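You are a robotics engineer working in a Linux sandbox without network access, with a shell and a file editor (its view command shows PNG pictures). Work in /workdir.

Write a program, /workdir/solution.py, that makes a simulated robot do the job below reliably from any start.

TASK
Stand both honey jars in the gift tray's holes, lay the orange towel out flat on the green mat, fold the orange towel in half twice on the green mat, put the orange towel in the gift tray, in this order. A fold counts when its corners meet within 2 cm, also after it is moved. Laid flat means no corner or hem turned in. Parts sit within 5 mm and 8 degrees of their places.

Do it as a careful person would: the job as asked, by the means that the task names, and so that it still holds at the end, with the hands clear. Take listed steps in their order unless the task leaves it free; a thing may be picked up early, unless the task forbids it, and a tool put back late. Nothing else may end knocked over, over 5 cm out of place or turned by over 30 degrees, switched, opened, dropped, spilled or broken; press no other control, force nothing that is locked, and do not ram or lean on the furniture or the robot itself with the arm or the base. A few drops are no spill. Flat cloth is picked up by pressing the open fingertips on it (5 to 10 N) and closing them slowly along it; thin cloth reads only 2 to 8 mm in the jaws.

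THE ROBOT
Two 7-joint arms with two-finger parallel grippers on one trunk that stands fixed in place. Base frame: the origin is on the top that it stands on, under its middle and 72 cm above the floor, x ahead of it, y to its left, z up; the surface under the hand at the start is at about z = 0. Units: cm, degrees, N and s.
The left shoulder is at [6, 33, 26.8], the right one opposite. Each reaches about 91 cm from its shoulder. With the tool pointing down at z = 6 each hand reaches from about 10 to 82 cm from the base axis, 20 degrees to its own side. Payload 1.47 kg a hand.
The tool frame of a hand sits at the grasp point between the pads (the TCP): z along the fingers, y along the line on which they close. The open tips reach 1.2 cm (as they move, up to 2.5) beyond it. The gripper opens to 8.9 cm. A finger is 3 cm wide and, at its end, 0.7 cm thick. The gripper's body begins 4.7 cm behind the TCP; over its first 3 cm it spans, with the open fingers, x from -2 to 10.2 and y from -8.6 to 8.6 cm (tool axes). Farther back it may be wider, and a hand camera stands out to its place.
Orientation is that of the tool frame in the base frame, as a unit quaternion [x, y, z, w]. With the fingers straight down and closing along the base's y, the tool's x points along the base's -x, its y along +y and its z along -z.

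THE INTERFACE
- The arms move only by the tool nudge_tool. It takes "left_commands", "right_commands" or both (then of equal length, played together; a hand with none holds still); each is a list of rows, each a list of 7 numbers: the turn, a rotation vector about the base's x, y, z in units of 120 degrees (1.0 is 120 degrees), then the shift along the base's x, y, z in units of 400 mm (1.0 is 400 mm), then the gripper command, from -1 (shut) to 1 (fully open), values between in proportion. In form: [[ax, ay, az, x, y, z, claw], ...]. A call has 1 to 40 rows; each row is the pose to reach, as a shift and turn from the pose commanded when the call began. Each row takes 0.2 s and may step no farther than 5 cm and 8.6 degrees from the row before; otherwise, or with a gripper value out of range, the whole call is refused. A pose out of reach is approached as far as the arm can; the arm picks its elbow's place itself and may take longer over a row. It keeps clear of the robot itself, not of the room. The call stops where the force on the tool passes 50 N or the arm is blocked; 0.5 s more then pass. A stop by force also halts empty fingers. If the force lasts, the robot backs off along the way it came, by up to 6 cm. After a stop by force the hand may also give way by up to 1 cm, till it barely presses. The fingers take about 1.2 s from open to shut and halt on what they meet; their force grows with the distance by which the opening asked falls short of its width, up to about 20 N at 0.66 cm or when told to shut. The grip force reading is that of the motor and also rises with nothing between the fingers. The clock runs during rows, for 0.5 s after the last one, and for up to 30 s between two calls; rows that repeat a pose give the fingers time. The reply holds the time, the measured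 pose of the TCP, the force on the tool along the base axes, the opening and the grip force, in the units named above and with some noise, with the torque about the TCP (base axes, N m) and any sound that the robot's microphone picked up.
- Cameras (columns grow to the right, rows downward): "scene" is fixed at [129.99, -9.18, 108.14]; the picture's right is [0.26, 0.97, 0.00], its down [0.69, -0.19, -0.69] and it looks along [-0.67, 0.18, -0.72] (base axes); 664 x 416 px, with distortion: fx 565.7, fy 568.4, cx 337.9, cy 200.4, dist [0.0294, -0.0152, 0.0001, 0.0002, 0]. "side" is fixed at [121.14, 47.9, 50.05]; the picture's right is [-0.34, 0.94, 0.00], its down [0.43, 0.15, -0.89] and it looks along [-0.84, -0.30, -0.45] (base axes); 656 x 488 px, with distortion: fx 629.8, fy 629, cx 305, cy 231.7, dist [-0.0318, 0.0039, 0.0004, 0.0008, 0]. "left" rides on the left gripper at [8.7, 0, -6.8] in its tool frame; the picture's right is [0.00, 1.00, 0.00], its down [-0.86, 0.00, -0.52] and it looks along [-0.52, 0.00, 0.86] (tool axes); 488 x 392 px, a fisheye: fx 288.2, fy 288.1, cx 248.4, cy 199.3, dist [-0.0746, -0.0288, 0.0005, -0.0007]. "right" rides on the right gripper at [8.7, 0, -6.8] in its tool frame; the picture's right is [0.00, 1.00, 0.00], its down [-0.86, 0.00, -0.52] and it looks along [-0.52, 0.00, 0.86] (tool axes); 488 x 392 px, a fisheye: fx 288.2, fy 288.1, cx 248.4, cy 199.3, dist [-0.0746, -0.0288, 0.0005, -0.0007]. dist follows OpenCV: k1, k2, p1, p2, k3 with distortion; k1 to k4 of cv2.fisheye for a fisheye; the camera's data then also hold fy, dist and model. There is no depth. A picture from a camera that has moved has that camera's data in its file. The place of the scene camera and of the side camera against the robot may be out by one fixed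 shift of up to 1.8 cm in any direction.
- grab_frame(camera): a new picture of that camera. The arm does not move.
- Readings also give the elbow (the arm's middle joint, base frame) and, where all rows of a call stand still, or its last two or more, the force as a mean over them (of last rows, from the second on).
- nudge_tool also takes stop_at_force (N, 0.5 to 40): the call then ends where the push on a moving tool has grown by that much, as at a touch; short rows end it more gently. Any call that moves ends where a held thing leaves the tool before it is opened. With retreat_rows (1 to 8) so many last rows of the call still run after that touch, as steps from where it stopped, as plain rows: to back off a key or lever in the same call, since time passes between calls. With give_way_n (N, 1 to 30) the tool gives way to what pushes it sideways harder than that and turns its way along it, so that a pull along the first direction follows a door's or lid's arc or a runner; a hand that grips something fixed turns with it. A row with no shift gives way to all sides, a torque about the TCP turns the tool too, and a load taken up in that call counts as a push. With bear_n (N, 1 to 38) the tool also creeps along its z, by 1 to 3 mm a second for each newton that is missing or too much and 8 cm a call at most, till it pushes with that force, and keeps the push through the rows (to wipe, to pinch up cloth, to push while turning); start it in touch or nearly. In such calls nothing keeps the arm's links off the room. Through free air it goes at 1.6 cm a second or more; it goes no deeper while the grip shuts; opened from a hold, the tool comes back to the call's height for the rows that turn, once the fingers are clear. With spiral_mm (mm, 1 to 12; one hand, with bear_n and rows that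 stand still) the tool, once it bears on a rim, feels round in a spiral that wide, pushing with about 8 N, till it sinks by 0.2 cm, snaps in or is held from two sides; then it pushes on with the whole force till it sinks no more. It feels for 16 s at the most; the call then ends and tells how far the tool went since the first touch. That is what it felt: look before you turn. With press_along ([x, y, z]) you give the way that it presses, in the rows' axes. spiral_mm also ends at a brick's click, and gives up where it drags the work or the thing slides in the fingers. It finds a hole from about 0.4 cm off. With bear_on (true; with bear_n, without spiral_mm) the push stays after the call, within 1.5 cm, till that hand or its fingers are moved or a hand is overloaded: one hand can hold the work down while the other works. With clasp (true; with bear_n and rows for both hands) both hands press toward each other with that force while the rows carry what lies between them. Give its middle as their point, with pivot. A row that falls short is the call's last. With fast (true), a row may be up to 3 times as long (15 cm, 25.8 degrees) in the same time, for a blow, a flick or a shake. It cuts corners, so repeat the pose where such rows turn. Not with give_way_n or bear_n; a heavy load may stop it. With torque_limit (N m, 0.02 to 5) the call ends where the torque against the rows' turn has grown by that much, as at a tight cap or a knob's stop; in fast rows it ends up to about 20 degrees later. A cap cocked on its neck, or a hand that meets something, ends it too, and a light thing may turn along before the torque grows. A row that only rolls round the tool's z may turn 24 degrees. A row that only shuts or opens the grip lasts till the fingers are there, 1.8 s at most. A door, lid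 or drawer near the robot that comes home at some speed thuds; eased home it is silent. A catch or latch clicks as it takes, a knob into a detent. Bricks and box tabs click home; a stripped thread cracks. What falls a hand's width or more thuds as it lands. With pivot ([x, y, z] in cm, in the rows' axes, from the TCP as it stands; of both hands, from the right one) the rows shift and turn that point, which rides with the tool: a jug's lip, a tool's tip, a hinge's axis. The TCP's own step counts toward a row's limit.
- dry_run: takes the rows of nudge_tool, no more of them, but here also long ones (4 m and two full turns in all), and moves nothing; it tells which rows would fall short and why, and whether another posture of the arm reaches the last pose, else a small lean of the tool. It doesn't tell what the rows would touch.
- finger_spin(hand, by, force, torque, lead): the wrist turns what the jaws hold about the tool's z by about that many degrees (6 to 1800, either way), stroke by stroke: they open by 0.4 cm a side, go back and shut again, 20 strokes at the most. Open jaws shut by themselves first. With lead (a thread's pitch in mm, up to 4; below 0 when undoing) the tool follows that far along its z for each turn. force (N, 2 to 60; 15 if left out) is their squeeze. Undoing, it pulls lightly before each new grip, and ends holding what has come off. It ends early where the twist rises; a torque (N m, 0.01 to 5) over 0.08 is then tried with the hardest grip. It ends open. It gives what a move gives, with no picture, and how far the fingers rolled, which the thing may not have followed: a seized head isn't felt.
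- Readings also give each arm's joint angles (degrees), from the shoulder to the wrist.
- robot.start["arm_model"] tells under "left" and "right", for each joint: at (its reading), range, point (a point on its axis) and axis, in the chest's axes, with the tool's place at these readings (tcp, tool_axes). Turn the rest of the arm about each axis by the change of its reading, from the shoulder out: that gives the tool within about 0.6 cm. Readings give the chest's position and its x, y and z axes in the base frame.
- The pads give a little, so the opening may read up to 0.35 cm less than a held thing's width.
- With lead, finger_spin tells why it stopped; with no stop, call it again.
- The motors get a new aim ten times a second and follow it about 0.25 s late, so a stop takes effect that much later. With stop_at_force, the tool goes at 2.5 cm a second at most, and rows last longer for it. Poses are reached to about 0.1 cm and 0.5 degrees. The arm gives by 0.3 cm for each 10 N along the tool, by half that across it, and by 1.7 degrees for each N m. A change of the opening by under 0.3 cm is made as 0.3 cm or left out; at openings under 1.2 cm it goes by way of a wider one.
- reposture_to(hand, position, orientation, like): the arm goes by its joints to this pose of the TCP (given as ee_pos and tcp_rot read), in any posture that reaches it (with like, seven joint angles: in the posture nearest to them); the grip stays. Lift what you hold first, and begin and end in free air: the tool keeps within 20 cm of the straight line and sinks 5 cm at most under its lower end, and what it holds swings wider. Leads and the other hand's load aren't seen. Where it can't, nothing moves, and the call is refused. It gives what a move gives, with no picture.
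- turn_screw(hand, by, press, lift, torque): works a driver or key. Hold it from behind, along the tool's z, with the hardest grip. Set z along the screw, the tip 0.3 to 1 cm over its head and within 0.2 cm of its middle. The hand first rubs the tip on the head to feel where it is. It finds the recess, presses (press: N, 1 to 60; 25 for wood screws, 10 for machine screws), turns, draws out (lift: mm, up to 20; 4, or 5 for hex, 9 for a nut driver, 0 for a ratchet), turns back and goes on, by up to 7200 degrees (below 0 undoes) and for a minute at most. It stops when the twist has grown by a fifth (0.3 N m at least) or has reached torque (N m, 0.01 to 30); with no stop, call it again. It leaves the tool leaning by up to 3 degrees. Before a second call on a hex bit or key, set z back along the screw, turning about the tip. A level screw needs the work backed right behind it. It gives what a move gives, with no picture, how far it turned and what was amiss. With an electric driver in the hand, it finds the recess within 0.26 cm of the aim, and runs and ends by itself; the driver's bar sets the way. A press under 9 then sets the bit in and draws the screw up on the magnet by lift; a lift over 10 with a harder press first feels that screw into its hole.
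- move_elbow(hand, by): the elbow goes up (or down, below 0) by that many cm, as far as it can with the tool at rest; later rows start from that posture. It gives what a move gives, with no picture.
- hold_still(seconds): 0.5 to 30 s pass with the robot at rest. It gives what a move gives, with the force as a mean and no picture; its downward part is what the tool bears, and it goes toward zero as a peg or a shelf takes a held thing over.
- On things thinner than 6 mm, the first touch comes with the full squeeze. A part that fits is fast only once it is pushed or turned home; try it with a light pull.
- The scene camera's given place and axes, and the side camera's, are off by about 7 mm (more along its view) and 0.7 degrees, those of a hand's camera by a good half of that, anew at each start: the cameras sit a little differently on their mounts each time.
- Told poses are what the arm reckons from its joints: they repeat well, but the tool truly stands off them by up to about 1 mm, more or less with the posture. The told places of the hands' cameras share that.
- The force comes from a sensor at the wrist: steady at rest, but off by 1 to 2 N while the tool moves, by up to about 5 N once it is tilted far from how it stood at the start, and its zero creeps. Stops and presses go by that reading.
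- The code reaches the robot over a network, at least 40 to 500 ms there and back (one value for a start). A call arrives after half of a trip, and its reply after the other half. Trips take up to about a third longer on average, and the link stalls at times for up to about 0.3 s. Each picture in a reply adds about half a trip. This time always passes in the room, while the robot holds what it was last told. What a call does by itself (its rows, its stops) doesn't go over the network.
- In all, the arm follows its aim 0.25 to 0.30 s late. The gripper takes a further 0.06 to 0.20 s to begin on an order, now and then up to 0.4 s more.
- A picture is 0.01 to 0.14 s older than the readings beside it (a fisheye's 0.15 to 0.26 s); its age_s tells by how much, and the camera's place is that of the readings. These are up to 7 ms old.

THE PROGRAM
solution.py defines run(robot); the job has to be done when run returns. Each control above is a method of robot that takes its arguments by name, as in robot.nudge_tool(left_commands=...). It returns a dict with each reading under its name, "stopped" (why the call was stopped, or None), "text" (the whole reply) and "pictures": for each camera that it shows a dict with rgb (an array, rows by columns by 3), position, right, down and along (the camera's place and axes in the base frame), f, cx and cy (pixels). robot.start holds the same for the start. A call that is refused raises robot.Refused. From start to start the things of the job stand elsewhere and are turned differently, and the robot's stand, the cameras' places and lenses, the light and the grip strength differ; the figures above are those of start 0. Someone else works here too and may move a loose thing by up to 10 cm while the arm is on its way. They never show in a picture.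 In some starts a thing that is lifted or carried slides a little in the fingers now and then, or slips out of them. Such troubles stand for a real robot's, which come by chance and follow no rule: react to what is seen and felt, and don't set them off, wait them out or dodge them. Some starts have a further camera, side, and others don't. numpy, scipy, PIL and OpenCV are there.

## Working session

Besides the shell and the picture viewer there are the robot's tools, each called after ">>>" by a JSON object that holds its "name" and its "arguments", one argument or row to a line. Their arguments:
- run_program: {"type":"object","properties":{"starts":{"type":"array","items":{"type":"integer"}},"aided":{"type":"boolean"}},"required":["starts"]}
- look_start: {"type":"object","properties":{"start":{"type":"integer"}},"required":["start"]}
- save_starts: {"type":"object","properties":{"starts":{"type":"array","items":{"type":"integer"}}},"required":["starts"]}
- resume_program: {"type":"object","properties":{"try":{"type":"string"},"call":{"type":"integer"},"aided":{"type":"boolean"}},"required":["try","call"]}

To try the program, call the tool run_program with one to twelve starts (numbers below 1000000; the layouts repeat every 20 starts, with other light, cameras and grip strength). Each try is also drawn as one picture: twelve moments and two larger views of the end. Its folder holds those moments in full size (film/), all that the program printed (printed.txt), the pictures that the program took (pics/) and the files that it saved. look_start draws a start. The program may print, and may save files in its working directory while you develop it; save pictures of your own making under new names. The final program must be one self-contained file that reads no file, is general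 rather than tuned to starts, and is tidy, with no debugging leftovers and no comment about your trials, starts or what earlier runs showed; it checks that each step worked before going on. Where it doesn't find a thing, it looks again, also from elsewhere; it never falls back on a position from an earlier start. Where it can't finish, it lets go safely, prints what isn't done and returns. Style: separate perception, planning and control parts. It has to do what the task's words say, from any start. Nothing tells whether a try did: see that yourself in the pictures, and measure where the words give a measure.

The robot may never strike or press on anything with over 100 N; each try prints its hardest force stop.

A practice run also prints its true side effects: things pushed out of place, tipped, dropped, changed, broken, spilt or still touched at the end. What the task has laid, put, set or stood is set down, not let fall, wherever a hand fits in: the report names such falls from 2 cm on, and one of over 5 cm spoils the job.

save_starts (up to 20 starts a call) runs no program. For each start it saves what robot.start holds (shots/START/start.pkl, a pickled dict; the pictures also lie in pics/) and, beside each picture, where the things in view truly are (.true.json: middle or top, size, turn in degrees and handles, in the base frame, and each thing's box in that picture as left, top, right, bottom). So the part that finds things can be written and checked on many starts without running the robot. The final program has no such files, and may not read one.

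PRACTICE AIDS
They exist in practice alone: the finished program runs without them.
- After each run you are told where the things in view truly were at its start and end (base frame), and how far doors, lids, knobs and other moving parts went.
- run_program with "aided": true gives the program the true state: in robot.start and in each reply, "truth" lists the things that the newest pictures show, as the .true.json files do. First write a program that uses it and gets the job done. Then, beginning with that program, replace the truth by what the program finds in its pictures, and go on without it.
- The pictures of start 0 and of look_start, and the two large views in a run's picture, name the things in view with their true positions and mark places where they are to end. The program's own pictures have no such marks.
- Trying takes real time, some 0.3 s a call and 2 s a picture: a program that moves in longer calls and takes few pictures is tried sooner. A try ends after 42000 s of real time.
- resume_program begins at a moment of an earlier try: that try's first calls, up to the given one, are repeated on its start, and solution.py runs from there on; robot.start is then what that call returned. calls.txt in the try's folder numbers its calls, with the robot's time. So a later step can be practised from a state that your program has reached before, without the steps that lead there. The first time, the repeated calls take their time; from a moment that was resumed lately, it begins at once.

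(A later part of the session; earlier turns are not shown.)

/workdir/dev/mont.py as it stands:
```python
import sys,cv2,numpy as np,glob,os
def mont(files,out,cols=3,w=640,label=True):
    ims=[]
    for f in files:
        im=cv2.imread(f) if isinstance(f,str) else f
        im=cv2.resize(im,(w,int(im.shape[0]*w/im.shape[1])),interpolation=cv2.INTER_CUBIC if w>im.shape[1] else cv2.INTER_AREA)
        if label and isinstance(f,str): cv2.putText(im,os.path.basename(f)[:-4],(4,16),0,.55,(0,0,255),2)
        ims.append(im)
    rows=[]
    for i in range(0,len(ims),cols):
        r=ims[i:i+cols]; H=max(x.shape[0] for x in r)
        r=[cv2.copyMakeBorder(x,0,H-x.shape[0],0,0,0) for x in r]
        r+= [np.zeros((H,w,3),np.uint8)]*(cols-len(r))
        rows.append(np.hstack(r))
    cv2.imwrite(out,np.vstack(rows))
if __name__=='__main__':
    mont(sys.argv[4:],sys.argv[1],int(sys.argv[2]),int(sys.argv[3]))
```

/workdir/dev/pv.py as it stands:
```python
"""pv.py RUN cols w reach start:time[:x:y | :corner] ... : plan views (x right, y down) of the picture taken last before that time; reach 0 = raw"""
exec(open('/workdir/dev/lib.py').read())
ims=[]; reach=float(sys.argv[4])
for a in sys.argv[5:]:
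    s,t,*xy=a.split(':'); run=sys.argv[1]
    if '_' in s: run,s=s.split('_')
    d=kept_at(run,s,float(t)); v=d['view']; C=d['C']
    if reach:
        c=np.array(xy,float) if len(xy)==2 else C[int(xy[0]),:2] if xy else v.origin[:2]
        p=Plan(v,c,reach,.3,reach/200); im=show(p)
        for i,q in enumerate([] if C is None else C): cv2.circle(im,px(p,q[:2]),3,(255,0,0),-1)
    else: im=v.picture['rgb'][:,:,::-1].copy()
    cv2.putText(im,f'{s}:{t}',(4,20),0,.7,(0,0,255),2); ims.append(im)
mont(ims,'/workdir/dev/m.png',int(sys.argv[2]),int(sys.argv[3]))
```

```bash
cd /workdir && cat dev/trace.py dev/x4.py dev/build.sh dev/lib.py
```

```text
# ---- development tracing
import functools, os, time, traceback
LOG=open('log.txt','w'); DEPTH=[0]; CUR={}
np.set_printoptions(precision=1,suppress=True,linewidth=250)
def log(*a): print('%6.1f'%CUR['A'].readings['time'],' '*DEPTH[0],*a,file=LOG,flush=True)
def things():
    T=CUR['A'].readings.get('truth') or []
    return T['things'] if isinstance(T,dict) else T
def tw():
    t=[t for t in things() if 'towel' in t['name']]
    return t[0] if t else None
def tws():
    t=tw()
    if not t: return ''
    c=np.array(t['own_corners']); d=lambda i,j:round(float(np.linalg.norm(c[i]-c[j])),1)
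    return 'C%s o%.2f top%.1f d%s'.replace('d%s','d%s m'+str(t['centre'][:2]).replace(' ',''))%(str(c.tolist()).replace(' ',''),t['lies_open'],t['top_z'],str([d(0,1),d(1,2),d(2,3),d(3,0),d(0,2),d(1,3)]).replace(' ',''))
def hs():
    L=CUR['A'].readings
    return ' '.join('%s%s w%.2f'%(h[0],str(np.round(L[h+'_ee_pos'],1).tolist()).replace(' ',''),L[h+'_grip_width']) for h in HANDS)
def fmt(r):
    if isinstance(r,Rectangle): return 'R(%s %.1f %s %.1f)'%(r.middle,r.turn,r.size,r.skew)
    if isinstance(r,(float,np.floating)): return '%.2f'%r
    if isinstance(r,(tuple,list)): return ' '.join(fmt(x) for x in r)
    if isinstance(r,np.ndarray): return str(r)
    return '' if r is None or not isinstance(r,(str,int,bool,np.bool_)) else str(r)
def trace(cls,name,state=True):
    f=getattr(cls,name)
    @functools.wraps(f)
    def g(*a,**k):
        DEPTH[0]+=1
        try: r=f(*a,**k)
        except Setback as e:
            DEPTH[0]-=1
            if not getattr(e,'told',0): log('!!',name,str(e)[:200],hs(),tws()); e.told=1
            raise
        DEPTH[0]-=1
        log(name,fmt(r),*((hs(),tws()) if state else ()))
        return r
    setattr(cls,name,g)
_init=Arms.__init__
def init(s,robot): CUR['A']=s; CUR['n']=0; _init(s,robot)
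Arms.__init__=init
_follow=Arms.follow
def follow(s,ways,*a,**k):
    r=_follow(s,ways,*a,**k)
    if r and 'stop_at_force' not in k: log('   stop:',r[:110],hs(),'goal',*[w[-1] for w in ways.values()],*[np.round(s.readings[h+'_joint angles']).astype(int) for h in ways])
    return r
Arms.follow=follow
for n in ('gather','stretch','let_go','stroke','take_jar','seat_jar'): trace(Hands,n)
for n in ('rectangle','flaw','sides','shortfall'): trace(Silhouette,n,False)
trace(Silhouette,'tip')
for n in ('survey','locate_tray','locate_heap','loose_jars','fill_hole','move_jar','take_long_hem','trail','smooth_corner','smooth_middle','right_jar'): trace(Job,n,False)
for n in ('spread','lift_middle','fold','pack','take_spine','fold_twice','press_out','unbend_corners','square_up','keep_towel_in','free_hands'): trace(Job,n)
import json
DATA=open('data.jsonl','w')
def rec(tag,**k):
    t=tw(); A=CUR['A']
    d=dict(tag=tag,t=A.readings['time'],cycle=CUR.get('cycle'),C=t and t['own_corners'],open=t and t['lies_open'],top=t and t['top_z'],
           tips={h:np.round(A.tips(h),2).tolist() for h in HANDS},w={h:A.width(h) for h in HANDS},**k)
    print(json.dumps(d,default=lambda o:[*np.round(o.middle,2),round(o.turn,2),*np.round(o.size,2),round(o.skew,2)] if isinstance(o,Rectangle) else np.round(o,3).tolist()),file=DATA,flush=True)
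def after(cls,name,fn):
    f=getattr(cls,name)
    def g(*a,**k):
        r=f(*a,**k); fn(r,*a,**k); return r
    setattr(cls,name,g)
after(Hands,'gather',lambda r,*a,**k: rec('gather'))
after(Hands,'carry',lambda r,*a,**k: rec('carry'))
after(Silhouette,'rectangle',lambda r,s,size: rec('rect',R=r,flaw=Silhouette.flaw.__wrapped__(s,r),size=size,miss=[s.missing(c) for c in r.corners()],pic=CUR.get('pic')))
for n in ('spread','fold','pack'): after(Job,n,lambda r,*a,n=n,**k: rec(n,R=r))
_sb=stripe_bearing
def stripe_bearing(*a): r=_sb(*a); log('stripes','%.0f'%r); return r
after(Job,'survey',lambda r,J: log('brink',J.brink-J.mat.middle[0]))
def jars(): return [t for t in things() if 'jar' in t['name']]
S=int(os.getcwd().split('start')[-1]) if 'start' in os.getcwd() else 0
after(Silhouette,'sides',lambda r,s,sheet,end: rec('sides',sides=r,R=sheet,end=end,pic=CUR.get('pic')))
after(Job,'lift_middle',lambda r,*a: rec('lift',ok=bool(r)))
import pickle
KEEP='/workdir/keep/'+os.path.basename(os.getcwd())
_jinit=Job.__init__
def jinit(s,r): CUR['J']=s; os.makedirs(KEEP,exist_ok=True); _jinit(s,r)
Job.__init__=jinit
def keep(r,H,hand):
    J=CUR.get('J')
    if not J or J.mat is None: return
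    CUR['pic']=n='%s/%06.1f'%(KEEP,H.readings['time']); cv2.imwrite(n+'.jpg',r['rgb'][:,:,::-1],[1,97,cv2.IMWRITE_JPEG_SAMPLING_FACTOR,cv2.IMWRITE_JPEG_SAMPLING_FACTOR_444])
    pickle.dump(dict(cam={k:v for k,v in r.items() if k!='rgb'},hand=hand,mounts=J.mounts,mat=vars(J.mat),tray=J.tray and vars(J.tray),brink=J.brink,aim=H.aim,call=CUR['n'],truth=things()),open(n+'.pkl','wb'))
after(Hands,'snapshot',keep)
after(Arms,'call',lambda *a,**k: CUR.update(n=CUR['n']+1))
_run=run
def run(robot):
    try: _run(robot)
    except Exception: traceback.print_exc(file=LOG); LOG.flush(); raise
    log('END',hs(),tws(),'cpu',round(time.process_time()))

_rep=Arms.reposture
def rep(s,h,g): log('reposture',h,np.round(s.readings[h+'_joint angles']).astype(int)); _rep(s,h,g)
Arms.reposture=rep
_fj=fit_jar
def fit_jar(v,*a):
    r=_fj(v,*a)
    if len(v)>1: log('lying',fmt(r),[(t['centre'],t['tilt']) for t in jars() if np.linalg.norm(a[0]-t['centre'][:2])<12])
    return r
LIMIT=700
_recover=Job.recover
def recover(s,**k):
    if s.hands.readings['time']>LIMIT: raise Setback('dev limit')
    CUR['cycle']=CUR.get('cycle',0)+1; _recover(s,**k); log('note |')
Job.recover=recover
#!/bin/bash
# usage: build.sh [dev files...]
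cd /workdir; cat src/[a-e]_*.py "$@" > solution.py; python3 -m pyflakes solution.py 2>/dev/null; python3 -c "import solution"
import glob,json,sys,os,time
for f in ('a_head','b_perception','c_planning','d_control'):
    if os.path.exists(f'/workdir/src/{f}.py'): exec(open(f'/workdir/src/{f}.py').read())
sys.path.insert(0,'/workdir/dev')
from mont import mont
def load(path):
    d=json.load(open(path[:-4]+'.json')); d['rgb']=cv2.imread(path)[:,:,::-1].copy(); return d
def truth(s):
    T=[]
    for f in glob.glob(f'/workdir/shots/{s%20}/pics/*.true.json'): T+=json.load(open(f))['things']
    g=lambda n,k:[np.array(x) for x in {tuple(t[k][:2]) for t in T if n in t['name'] and k in t}]
    return dict(mat=g('mat','top')[0],jars=g('jar','centre'),tray=g('tray','centre')[0],heap=g('towel','centre')[0])
def show(plan): 
    im=np.uint8(np.clip(plan.rgb,0,255))[:,:,::-1].copy(); im[~plan.seen]//=3; return im
def px(plan,xy): return tuple(np.round((np.array(xy)-plan.first)/plan.cell).astype(int).tolist())
np.set_printoptions(precision=2,suppress=True,linewidth=200)

import pickle
def kept(n):
    n=n[:-4] if n[-4:] in('.jpg','.pkl') else n
    d=pickle.load(open(n+'.pkl','rb')); d['cam']['rgb']=cv2.imread(n+'.jpg')[:,:,::-1].copy()
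    d['view']=View(d['cam'],d['mounts'][d['hand']]); d['mat']=Rectangle(**d['mat']); d['tray']=d['tray'] and Rectangle(**d['tray'])
    d['C']=next((np.array(t['own_corners']) for t in d['truth'] if 'towel' in t['name']),None); return d
def kept_at(run,s,t): return kept(max(f for f in glob.glob(f'/workdir/keep/{run}_start{s}/*.jpg') if float(os.path.basename(f)[:-4])<=t+1.))
def ray(v,p):
    d=(np.array(p,float)-v.centre)/v.focus; off=np.linalg.norm(d); A=np.linspace(0,1.2,240); return unit(np.r_[d/off*np.tan(np.interp(off,v.bend(A),A)),1.]@v.axes)
def tri(*vp):
    M=[np.eye(3)-np.outer(ray(v,p),ray(v,p)) for v,p in vp]; x=np.linalg.solve(sum(M),sum(m@v.origin for m,(v,p) in zip(M,vp))); return x,np.linalg.norm(M[0]@(x-vp[0][0].origin))
```

```bash
cd /workdir && cut -c1-200 runs/138_start190/log.txt | head -80; ls keep/138_start190 | grep jpg | head -50 | tr '\n' ' '
```

```text
   0.0   reposture right [  38   -7    3  112    0   75 -138]
   3.3   reposture left [  63  -47  -36  129  -25   92 -144]
  35.1  survey 
  35.1  brink 24.939461454412857
  40.6  locate_tray 
  47.9    loose_jars [34.8 32.2] [35.7 19.4]
  57.5    take_jar  l[34.8,32.2,6.4] w5.15 r[31.0,-51.2,28.0] w8.88 C[[33.7,-31.2,0.6],[35.2,-22.8,0.1],[56.4,-16.7,0.7],[40.2,-26.2,5.6]] o0.20 top5.6 d[8.5,22.1,19.4,9.6,26.9,8.2] m[44.5,-22.0]
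  63.8    seat_jar  l[24.8,55.0,6.9] w5.15 r[31.0,-51.1,28.0] w8.88 C[[33.7,-31.2,0.6],[35.2,-22.8,0.1],[56.4,-16.7,0.7],[40.2,-26.2,5.6]] o0.20 top5.6 d[8.5,22.1,19.4,9.6,26.9,8.2] m[44.5,-22.0]
  66.5    let_go  l[24.8,54.9,12.9] w6.72 r[31.0,-51.2,28.0] w8.88 C[[33.7,-31.2,0.6],[35.2,-22.8,0.1],[56.4,-16.7,0.7],[40.2,-26.2,5.6]] o0.20 top5.6 d[8.5,22.1,19.4,9.6,26.9,8.2] m[44.5,-22.0]
  66.5   move_jar 
  69.8  fill_hole 
  76.5    loose_jars [35.6 19.4]
  87.1    take_jar  l[35.7,19.3,6.3] w5.15 r[31.0,-51.2,28.0] w8.88 C[[33.7,-31.2,0.6],[35.2,-22.8,0.1],[56.4,-16.7,0.7],[40.2,-26.2,5.6]] o0.20 top5.6 d[8.5,22.1,19.4,9.6,26.9,8.2] m[44.5,-22.0]
  93.4    seat_jar  l[24.8,40.9,6.8] w5.15 r[31.0,-51.2,28.0] w8.88 C[[33.7,-31.2,0.6],[35.2,-22.8,0.1],[56.4,-16.7,0.7],[40.2,-26.2,5.6]] o0.20 top5.6 d[8.5,22.1,19.4,9.6,26.9,8.2] m[44.5,-22.0]
  96.2    let_go  l[24.8,40.9,12.8] w6.72 r[31.0,-51.2,28.0] w8.88 C[[33.7,-31.2,0.6],[35.2,-22.8,0.1],[56.4,-16.7,0.7],[40.2,-26.2,5.6]] o0.20 top5.6 d[8.5,22.1,19.4,9.6,26.9,8.2] m[44.5,-22.0]
  96.2   move_jar 
  99.6  fill_hole 
 103.2    locate_heap [ 48.  -16.9]
 119.1    gather  l[31.1,51.2,28.0] w8.88 r[47.9,-17.0,4.7] w1.09 C[[33.8,-31.2,0.4],[35.1,-22.9,0.1],[55.4,-16.1,1.4],[42.6,-26.6,3.3]] o0.19 top5.9 d[8.4,21.4,16.7,10.3,26.4,9.0] m[44.7,-21.8]
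 130.8     let_go  l[31.1,51.2,28.0] w8.88 r[36.1,26.5,10.5] w6.05 C[[40.9,-3.2,0.1],[27.4,2.3,0.5],[43.8,27.0,0.3],[28.2,20.4,0.9]] o0.35 top5.4 d[14.6,29.6,16.9,26.8,30.3,18.1] m[35.3,17.8]
 137.0     tip [40.5 -3.2] [-0.4  0.9] l[29.0,-0.5,27.4] w8.88 r[31.0,-51.1,27.9] w8.85 C[[40.9,-3.2,0.1],[27.4,2.3,0.5],[43.8,27.0,0.3],[28.2,20.4,0.9]] o0.35 top5.4 d[14.6,29.6,16.9,26.8,30.3,18.1] 
 156.1     !! gather the fingers are empty l[39.5,-1.0,4.4] w0.00 r[31.0,-51.0,27.9] w8.85 C[[41.3,-4.4,0.1],[28.5,0.4,0.5],[43.7,26.8,0.5],[28.9,18.6,1.1]] o0.36 top5.1 d[13.7,30.5,16.9,26.1,31.3,18.
 159.8     let_go  l[39.5,-1.0,9.1] w4.00 r[31.0,-51.0,27.9] w8.85 C[[41.3,-4.4,0.1],[28.5,0.4,0.5],[43.7,26.8,0.5],[28.9,18.6,1.1]] o0.36 top5.1 d[13.7,30.5,16.9,26.1,31.3,18.2] m[35.8,16.6]
 163.2     tip [40.6 -4.2] [-0.4  0.9] l[29.1,-0.5,27.4] w8.88 r[31.0,-51.2,28.0] w8.85 C[[41.3,-4.4,0.1],[28.5,0.4,0.5],[43.7,26.8,0.5],[28.9,18.6,1.1]] o0.36 top5.1 d[13.7,30.5,16.9,26.1,31.3,18.2] 
 177.9     !! gather the fingers are empty l[39.5,-1.5,4.6] w0.00 r[31.0,-51.2,28.0] w8.85 C[[42.4,-6.5,0.1],[29.5,-1.9,0.5],[43.7,26.6,0.7],[29.6,16.1,1.3]] o0.38 top4.5 d[13.7,31.8,17.6,26.0,33.1,18
 181.3     let_go  l[39.5,-1.3,9.1] w4.00 r[31.0,-51.2,28.0] w8.85 C[[42.4,-6.5,0.1],[29.5,-1.9,0.5],[43.7,26.6,0.7],[29.6,16.1,1.3]] o0.38 top4.5 d[13.7,31.8,17.6,26.0,33.1,18.0] m[36.4,14.9]
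 184.7     tip [41.5 -6.3] [-0.4  0.9] l[29.0,-0.5,27.3] w8.88 r[31.0,-51.2,28.0] w8.85 C[[42.4,-6.5,0.1],[29.5,-1.9,0.5],[43.7,26.6,0.7],[29.6,16.1,1.3]] o0.38 top4.5 d[13.7,31.8,17.6,26.0,33.1,18.0]
 200.9     !! gather the fingers are empty l[40.1,-2.8,4.5] w0.00 r[31.0,-51.2,28.0] w8.85 C[[43.1,-8.6,0.1],[30.4,-3.9,0.5],[43.7,27.1,0.5],[30.4,13.9,1.2]] o0.39 top3.8 d[13.5,33.7,18.8,25.9,35.7,17
 203.3   let_go  l[40.2,-2.8,10.8] w5.96 r[31.0,-51.2,34.1] w5.96 C[[43.1,-8.6,0.1],[30.4,-3.9,0.5],[43.7,27.1,0.5],[30.4,13.9,1.2]] o0.39 top3.8 d[13.5,33.7,18.8,25.9,35.7,17.8] m[37.0,13.1]
 207.7   reposture right [-74 -40  29 138  19  78 -55]
 209.8  keep_towel_in  l[31.0,51.1,28.0] w8.88 r[31.0,-51.2,28.0] w8.85 C[[43.1,-8.6,0.1],[30.4,-3.9,0.5],[43.7,27.1,0.5],[30.4,13.9,1.2]] o0.39 top3.8 d[13.5,33.7,18.8,25.9,35.7,17.8] m[37.0,13.1]
 209.8  note |
 213.2    locate_heap [37.1 10.7]
 216.7    tip [43.  -8.3] [-0.5  0.8] l[30.1,10.7,27.4] w8.88 r[30.9,-51.2,28.0] w8.85 C[[43.1,-8.6,0.1],[30.4,-3.9,0.5],[43.7,27.1,0.5],[30.4,13.9,1.2]] o0.39 top3.8 d[13.5,33.7,18.8,25.9,35.7,17.8] 
 232.1    !! gather the fingers are empty l[41.6,-6.1,4.4] w0.00 r[30.9,-51.2,28.0] w8.85 C[[44.1,-10.2,0.1],[31.5,-5.9,0.5],[43.6,27.4,0.1],[31.3,11.9,1.2]] o0.40 top3.6 d[13.3,35.4,19.8,25.6,37.6,17
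 235.4    let_go  l[41.7,-6.2,9.1] w4.00 r[30.9,-51.2,28.0] w8.85 C[[44.1,-10.2,0.1],[31.5,-5.9,0.5],[43.6,27.4,0.1],[31.3,11.9,1.2]] o0.40 top3.6 d[13.3,35.4,19.8,25.6,37.6,17.8] m[37.8,11.4]
 238.8    tip [ 44.1 -10.1] [-0.5  0.8] l[30.2,10.7,27.4] w8.88 r[31.1,-51.1,28.0] w8.85 C[[44.1,-10.2,0.1],[31.5,-5.9,0.5],[43.6,27.4,0.1],[31.3,11.9,1.2]] o0.40 top3.6 d[13.3,35.4,19.8,25.6,37.6,17.
 258.1    !! gather the fingers are empty l[42.5,-7.3,4.5] w0.00 r[31.1,-51.2,28.0] w8.85 C[[45.5,-12.2,0.1],[32.9,-8.0,0.5],[43.3,27.0,0.1],[32.3,9.8,1.2]] o0.40 top3.5 d[13.3,36.5,20.4,25.7,39.3,17.
 261.6    let_go  l[42.5,-7.5,9.0] w4.00 r[31.1,-51.2,28.0] w8.85 C[[45.5,-12.2,0.1],[32.9,-8.0,0.5],[43.3,27.0,0.1],[32.3,9.8,1.2]] o0.40 top3.5 d[13.3,36.5,20.4,25.7,39.3,17.8] m[38.6,9.5]
 265.0    tip [ 45.6 -12. ] [-0.6  0.8] l[30.2,10.6,27.5] w8.88 r[30.9,-51.2,28.0] w8.85 C[[45.5,-12.2,0.1],[32.9,-8.0,0.5],[43.3,27.0,0.1],[32.3,9.8,1.2]] o0.40 top3.5 d[13.3,36.5,20.4,25.7,39.3,17.8
 283.2        stop: stopped in row 4 (left hand): the held thing left the tool; the commanded pose is now the measured one l[43.5,-9.0,4.2] w0.00 r[30.9,-51.2,28.0] w8.85 goal [ 43.6  -9.    4.8 214.1
 284.0    !! gather the fingers are empty l[43.7,-9.0,4.7] w0.00 r[30.9,-51.2,28.0] w8.85 C[[47.0,-14.2,0.1],[34.4,-10.5,0.5],[43.3,25.4,0.1],[33.2,7.3,1.2]] o0.40 top3.5 d[13.1,37.0,20.8,25.6,39.8,17
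 286.4   let_go  l[43.6,-9.0,10.8] w5.96 r[31.1,-51.2,34.0] w5.96 C[[47.0,-14.2,0.1],[34.4,-10.5,0.5],[43.3,25.4,0.1],[33.2,7.3,1.2]] o0.40 top3.5 d[13.1,37.0,20.8,25.6,39.8,17.9] m[39.6,7.3]
 291.3  keep_towel_in  l[31.0,51.2,28.0] w8.88 r[30.9,-51.1,28.0] w8.85 C[[47.0,-14.2,0.1],[34.4,-10.5,0.5],[43.3,25.4,0.1],[33.2,7.3,1.2]] o0.40 top3.5 d[13.1,37.0,20.8,25.6,39.8,17.9] m[39.6,7.3]
 291.3  note |
 294.7    locate_heap [40.6  5.6]
 299.1    tip [ 46.9 -14. ] [-0.6  0.8] l[33.6,5.5,27.4] w8.88 r[31.0,-51.2,28.0] w8.85 C[[47.0,-14.2,0.1],[34.4,-10.5,0.5],[43.3,25.4,0.1],[33.2,7.3,1.2]] o0.40 top3.5 d[13.1,37.0,20.8,25.6,39.8,17.9
 318.9    !! gather the fingers are empty l[45.6,-11.9,4.5] w0.00 r[31.0,-51.2,28.0] w8.85 C[[48.2,-15.7,0.1],[35.5,-12.2,0.5],[43.7,23.9,0.1],[34.0,5.6,1.2]] o0.40 top3.5 d[13.2,37.0,20.7,25.6,39.9,1
 322.4    let_go  l[45.6,-11.8,9.1] w4.00 r[31.0,-51.2,28.0] w8.85 C[[48.2,-15.7,0.1],[35.5,-12.2,0.5],[43.7,23.9,0.1],[34.0,5.6,1.2]] o0.40 top3.5 d[13.2,37.0,20.7,25.6,39.9,17.9] m[40.3,5.6]
 325.8    tip [ 48.4 -14.3] [-0.7  0.7] l[33.6,5.6,27.4] w8.88 r[31.0,-51.2,28.0] w8.85 C[[48.2,-15.7,0.1],[35.5,-12.2,0.5],[43.7,23.9,0.1],[34.0,5.6,1.2]] o0.40 top3.5 d[13.2,37.0,20.7,25.6,39.9,17.9
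 343.7        stop: stopped in row 4 (left hand): the held thing left the tool; the commanded pose is now the measured one l[46.4,-12.0,4.2] w0.00 r[31.0,-51.2,28.0] w8.85 goal [ 46.5 -12.1   4.7 222.
 344.5    !! gather the fingers are empty l[46.4,-12.2,4.8] w0.00 r[31.0,-51.2,28.0] w8.85 C[[49.8,-17.3,0.1],[37.1,-14.3,0.5],[44.1,22.0,0.1],[35.0,3.4,1.2]] o0.40 top3.5 d[13.1,37.0,20.7,25.5,39.7,1
 348.1    let_go  l[46.5,-12.1,9.2] w4.00 r[31.0,-51.2,28.0] w8.85 C[[49.8,-17.3,0.1],[37.1,-14.3,0.5],[44.1,22.0,0.1],[35.0,3.4,1.2]] o0.40 top3.5 d[13.1,37.0,20.7,25.5,39.7,17.8] m[41.3,3.7]
 351.6    tip [ 48.4 -16.8] [-0.4  0.9] l[33.6,5.6,27.3] w8.88 r[31.0,-51.2,28.0] w8.85 C[[49.8,-17.3,0.1],[37.1,-14.3,0.5],[44.1,22.0,0.1],[35.0,3.4,1.2]] o0.40 top3.5 d[13.1,37.0,20.7,25.5,39.7,17.8
 369.8    gather  l[47.0,-13.3,4.3] w0.20 r[31.0,-51.2,28.0] w8.85 C[[50.7,-14.5,0.1],[37.9,-15.8,0.5],[44.6,20.5,0.1],[35.6,1.7,1.1]] o0.39 top3.5 d[12.9,36.9,20.9,22.2,35.5,17.7] m[42.0,2.1]
 383.0    tip [36.  14.4] [-0.2  1. ] l[36.0,37.0,29.1] w0.20 r[29.0,8.1,27.4] w8.85 C[[39.5,35.6,24.1],[35.5,38.8,0.7],[36.4,14.5,0.1],[38.7,27.5,0.1]] o0.18 top27.4 d[24.0,24.3,13.2,25.3,32.1,11.8] 
 385.4    tip [35.8 14.4] [-0.2  1. ] l[36.0,37.0,29.1] w0.20 r[29.1,8.0,27.4] w8.85 C[[39.5,35.6,24.1],[35.5,38.8,0.7],[36.4,14.5,0.1],[38.7,27.5,0.1]] o0.18 top27.4 d[24.0,24.3,13.2,25.3,32.1,11.8] 
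 400.6    gather  l[36.0,37.0,29.1] w0.20 r[35.4,16.8,4.3] w1.15 C[[39.4,35.1,24.4],[35.3,38.4,0.7],[36.4,14.9,1.6],[38.8,26.4,0.1]] o0.18 top27.4 d[24.3,23.5,11.8,25.8,30.6,12.5] m[36.6,30.7]
 409.3    stretch 40.35 l[53.0,26.8,32.4] w0.28 r[53.0,-13.7,32.5] w1.15 C[[56.4,24.0,29.3],[52.7,16.5,5.4],[53.5,-15.6,28.5],[57.0,-6.5,14.9]] o0.22 top32.5 d[25.3,39.6,16.7,33.7,39.7,25.3] m[53.9,5.
 416.0    stripes -70
 419.7    let_go  l[25.2,26.7,3.5] w0.20 r[24.9,-13.6,9.3] w3.95 C[[27.7,23.8,1.1],[46.5,18.1,0.5],[22.8,-16.1,1.4],[41.6,-5.7,0.7]] o0.50 top2.9 d[19.7,41.6,21.5,32.6,40.2,24.3] m[30.1,6.7]
 422.1    tip [41.5 -5.9] [-0.9  0.3] l[25.2,26.7,3.5] w0.20 r[37.1,-1.4,27.4] w8.85 C[[27.7,23.8,1.1],[46.5,18.1,0.5],[22.8,-16.1,1.4],[41.6,-5.7,0.7]] o0.50 top2.9 d[19.7,41.6,21.5,32.6,40.2,24.3] m
 442.1    gather  l[25.2,26.7,3.5] w0.20 r[39.3,-5.0,4.2] w0.28 C[[27.8,23.8,1.2],[46.6,18.3,0.5],[22.8,-16.0,1.4],[39.9,-5.1,1.0]] o0.50 top3.1 d[19.6,41.8,20.3,31.3,40.1,24.3] m[30.6,6.8]
 450.0    stretch 35.34 l[30.0,27.3,36.5] w0.20 r[30.0,-8.2,36.5] w0.28 C[[32.2,23.9,34.1],[30.0,31.7,8.2],[27.1,-10.1,7.0],[29.9,-8.9,33.4]] o0.17 top35.7 d[27.1,41.9,26.6,32.9,43.8,47.8] m[29.6,10.9
 450.0   take_long_hem 35.34
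 459.7   let_go  l[62.3,27.3,9.4] w4.00 r[62.5,-8.2,3.3] w0.28 C[[64.0,23.4,-7.6],[40.0,34.1,0.1],[34.3,-8.7,0.2],[62.4,-8.8,0.1]] o0.82 top2.1 d[27.4,43.2,28.1,33.1,44.4,48.4] m[51.7,11.1]
 463.1   rectangle R([52.2 11.2] -5.1 [31.5 42.5] -1.9)
 473.5   let_go  l[41.8,28.2,2.6] w0.00 r[62.4,-8.1,9.2] w3.95 C[[63.0,23.3,-7.9],[40.0,34.0,0.1],[34.3,-8.7,0.2],[60.4,-10.2,-4.4]] o0.76 top2.1 d[26.6,43.1,26.5,33.8,43.7,48.9] m[51.3,11.1]
 486.8   stroke  l[25.9,25.5,8.5] w0.00 r[26.1,-6.5,8.4] w0.00 C[[54.7,31.6,0.1],[23.5,31.2,0.1],[23.4,-11.8,0.4],[54.6,-10.3,0.1]] o0.99 top1.0 d[31.2,43.0,31.2,41.9,53.5,51.9] m[39.1,10.1]
 491.2   rectangle R([39.1 10.1] 1.1 [31.6 43.1] -1.0)
 491.2   flaw 0.67
 506.9    stroke  l[53.6,19.8,2.6] w0.00 r[53.4,-12.6,8.4] w0.00 C[[54.7,31.6,0.1],[23.5,31.1,0.1],[23.4,-11.8,0.3],[54.5,-11.6,0.1]] o0.99 top0.9 d[31.2,42.9,31.1,43.2,53.5,52.8] m[39.1,10.0]
 508.2   smooth_corner 
 512.5   rectangle R([39. 10.] 0.5 [31.4 43.3] -0.6)
 512.5   flaw 0.39
 524.4    stroke  l[26.5,27.5,8.5] w0.00 r[51.4,-7.5,8.4] w0.00 C[[54.7,31.4,0.1],[23.3,31.4,0.1],[23.4,-11.9,0.4],[54.8,-11.8,0.1]] o0.99 top0.9 d[31.4,43.3,31.4,43.2,53.4,53.5] m[39.1,9.9]
 528.6    rectangle R([39.1 10. ] -0.1 [31.5 43.6] 0.4)
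 528.6   square_up R([39.1 10. ] -0.1 [31.5 43.6] 0.4) l[32.1,10.0,37.4] w8.88 r[30.9,-51.2,27.9] w8.85 C[[54.7,31.4,0.1],[23.3,31.4,0.1],[23.4,-11.9,0.4],[54.8,-11.8,0.1]] o0.99 top0.9 d[31.4,43.3,31
 528.6  spread R([39.1 10. ] -0.1 [31.5 43.6] 0.4) l[32.1,10.0,37.4] w8.88 r[30.9,-51.2,27.9] w8.85 C[[54.7,31.4,0.1],[23.3,31.4,0.1],[23.4,-11.9,0.4],[54.8,-11.8,0.1]] o0.99 top0.9 d[31.4,43.3,31.4,4
 549.4     gather  l[24.8,10.0,4.5] w0.28 r[53.4,10.0,4.1] w0.25 C[[54.7,29.8,0.1],[23.3,29.6,0.1],[23.4,-10.2,0.3],[54.9,-9.8,0.1]] o0.92 top3.5 d[31.4,39.8,31.5,39.6,50.8,50.5] m[39.1,10.0]
0040.6.jpg 0044.5.jpg 0047.9.jpg 0050.6.jpg 0069.8.jpg 0073.1.jpg 0076.5.jpg 0080.3.jpg 0099.6.jpg 0103.2.jpg 0137.0.jpg 0163.2.jpg 0184.7.jpg 0213.2.jpg 0216.7.jpg 0238.8.jpg 0265.0.jpg 0294.7.jpg 0299.1.jpg 0325.8.jpg 0351.6.jpg 0383.0.jpg 0385.4.jpg 0416.0.jpg 0422.1.jpg 0463.1.jpg 0491.2.jpg 0512.5.jpg 0528.6.jpg 0578.7.jpg 0597.9.jpg 0615.2.jpg 0640.8.jpg 0695.8.jpg 0718.7.jpg 0723.2.jpg 0726.3.jpg 0730.7.jpg 0778.5.jpg 0800.6.jpg 
```

```bash
cd /workdir && python3 dev/pv.py 138 4 300 14 190:137 190:184 190:325 190:351; grep -v "C\[\[" runs/138_start196/log.txt | tail -5; grep -n "empty\|locate_heap\|tip \|note" runs/138_start196/log.txt | cut -c1-220 | tail -22
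```

```text
 676.4   shortfall 0.18 -14.36
 676.4   flaw 0.60
 684.8  note |
 715.8     locate_tray 
 719.1    locate_heap [27.8 52.7]
18: 118.7    locate_heap [ 32.8 -11.9]
21: 151.7     tip [40.3  3.8] [-0.6  0.8] l[24.1,4.4,27.4] w8.88 r[31.0,-51.1,28.0] w8.88 C[[40.5,3.8,1.1],[16.8,15.7,0.1],[33.5,31.8,0.4],[20.4,27.6,0.4]] o0.41 top5.1 d[26.5,23.2,13.8,31.2,28.9,12.4] m[26.6,24.0]
23: 168.9     !! gather the fingers are empty l[38.8,5.8,4.8] w0.00 r[31.0,-51.1,28.0] w8.88 C[[40.7,3.1,0.2],[16.8,15.5,0.1],[33.9,32.0,0.5],[21.0,26.8,0.4]] o0.42 top5.0 d[26.9,23.8,13.9,30.8,29.7,12.1] m[27.3,23.4]
25: 176.1     tip [41.1  3.5] [-0.6  0.8] l[24.1,4.4,27.4] w8.83 r[31.0,-51.2,28.0] w8.88 C[[41.6,3.6,0.1],[16.8,15.5,0.1],[33.9,32.0,0.5],[21.0,26.8,0.4]] o0.42 top5.0 d[27.5,23.8,13.9,31.0,29.4,12.1] m[27.3,23.4]
28: 210.3    tip [29.7  7. ] [0.5 0.9] l[25.9,37.0,29.0] w0.28 r[24.0,8.0,27.4] w8.88 C[[25.2,35.8,25.5],[23.4,38.7,0.1],[29.4,7.2,1.2],[23.4,27.0,0.1]] o0.20 top28.0 d[25.6,32.1,20.7,26.9,37.8,11.7] m[30.0,29.3]
29: 212.9    tip [29.5  7. ] [0.5 0.8] l[25.9,37.0,29.0] w0.28 r[24.0,8.0,27.4] w8.88 C[[25.2,35.8,25.5],[23.4,38.7,0.1],[29.4,7.2,1.2],[23.4,27.0,0.1]] o0.20 top28.0 d[25.6,32.1,20.7,26.9,37.8,11.7] m[30.0,29.3]
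34: 257.1    tip [34.6  1.3] [-1.   0.1] l[21.7,30.5,3.5] w0.28 r[27.0,-0.6,27.4] w8.88 C[[20.2,29.4,0.7],[30.1,15.0,0.1],[19.0,-16.4,0.6],[34.6,1.5,0.6]] o0.37 top2.9 d[17.5,33.3,23.7,31.4,45.8,14.2] m[21.9,8.6]
122: 684.8  note |
124: 719.1    locate_heap [27.8 52.7]
126: 750.3    tip [14.2 22.3] [0.2 1. ] l[25.9,37.0,29.0] w0.52 r[24.0,8.0,27.4] w8.88 C[[18.5,34.6,19.6],[20.1,32.3,20.1],[19.6,33.3,19.7],[18.9,34.4,19.9]] o0.11 top29.3 d[2.8,1.2,1.3,0.5,1.7,2.4] m[25.8,36.8]
128: 769.6     tip [12.9 40.3] [ 0.7 -0.7] l[24.1,6.0,27.3] w8.88 r[30.9,-51.1,28.0] w8.88 C[[17.6,-22.0,0.2],[18.4,-30.0,0.1],[17.2,-27.4,0.1],[18.5,-22.4,0.1]] o0.17 top5.4 d[8.0,2.9,5.2,1.0,5.4,7.6] m[25.6,-22.3]
129: 787.8     !! gather the fingers are empty l[15.5,39.2,5.5] w0.00 r[30.9,-51.1,28.0] w8.88 C[[17.6,-22.0,0.2],[18.4,-30.0,0.1],[17.2,-27.4,0.1],[18.5,-22.4,0.1]] o0.17 top5.4 d[8.0,2.9,5.2,1.0,5.4,7.6] m[25.6,-22.3]
131: 796.5     tip [13.  40.3] [ 0.7 -0.7] l[24.0,6.0,27.4] w8.88 r[31.0,-51.2,28.0] w8.88 C[[17.6,-22.0,0.2],[18.4,-30.0,0.1],[17.2,-27.4,0.1],[18.5,-22.4,0.1]] o0.17 top5.4 d[8.0,2.9,5.2,1.0,5.4,7.6] m[25.6,-22.3]
132: 816.2     !! gather the fingers are empty l[16.0,38.8,4.8] w0.00 r[31.0,-51.2,28.0] w8.88 C[[17.6,-22.0,0.2],[18.4,-30.0,0.1],[17.2,-27.4,0.1],[18.5,-22.4,0.1]] o0.17 top5.4 d[8.0,2.9,5.2,1.0,5.4,7.6] m[25.6,-22.3]
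134: 824.5     tip [12.9 40.3] [ 0.7 -0.7] l[24.0,5.9,27.4] w8.88 r[30.9,-51.1,28.0] w8.88 C[[17.6,-22.0,0.2],[18.4,-30.0,0.1],[17.2,-27.4,0.1],[18.5,-22.4,0.1]] o0.17 top5.4 d[8.0,2.9,5.2,1.0,5.4,7.6] m[25.6,-22.3]
135: 845.4     !! gather the fingers are empty l[16.3,38.4,4.7] w0.00 r[30.9,-51.1,28.0] w8.88 C[[17.6,-22.0,0.2],[18.4,-30.0,0.1],[17.2,-27.4,0.1],[18.5,-22.4,0.1]] o0.17 top5.4 d[8.0,2.9,5.2,1.0,5.4,7.6] m[25.6,-22.3]
```

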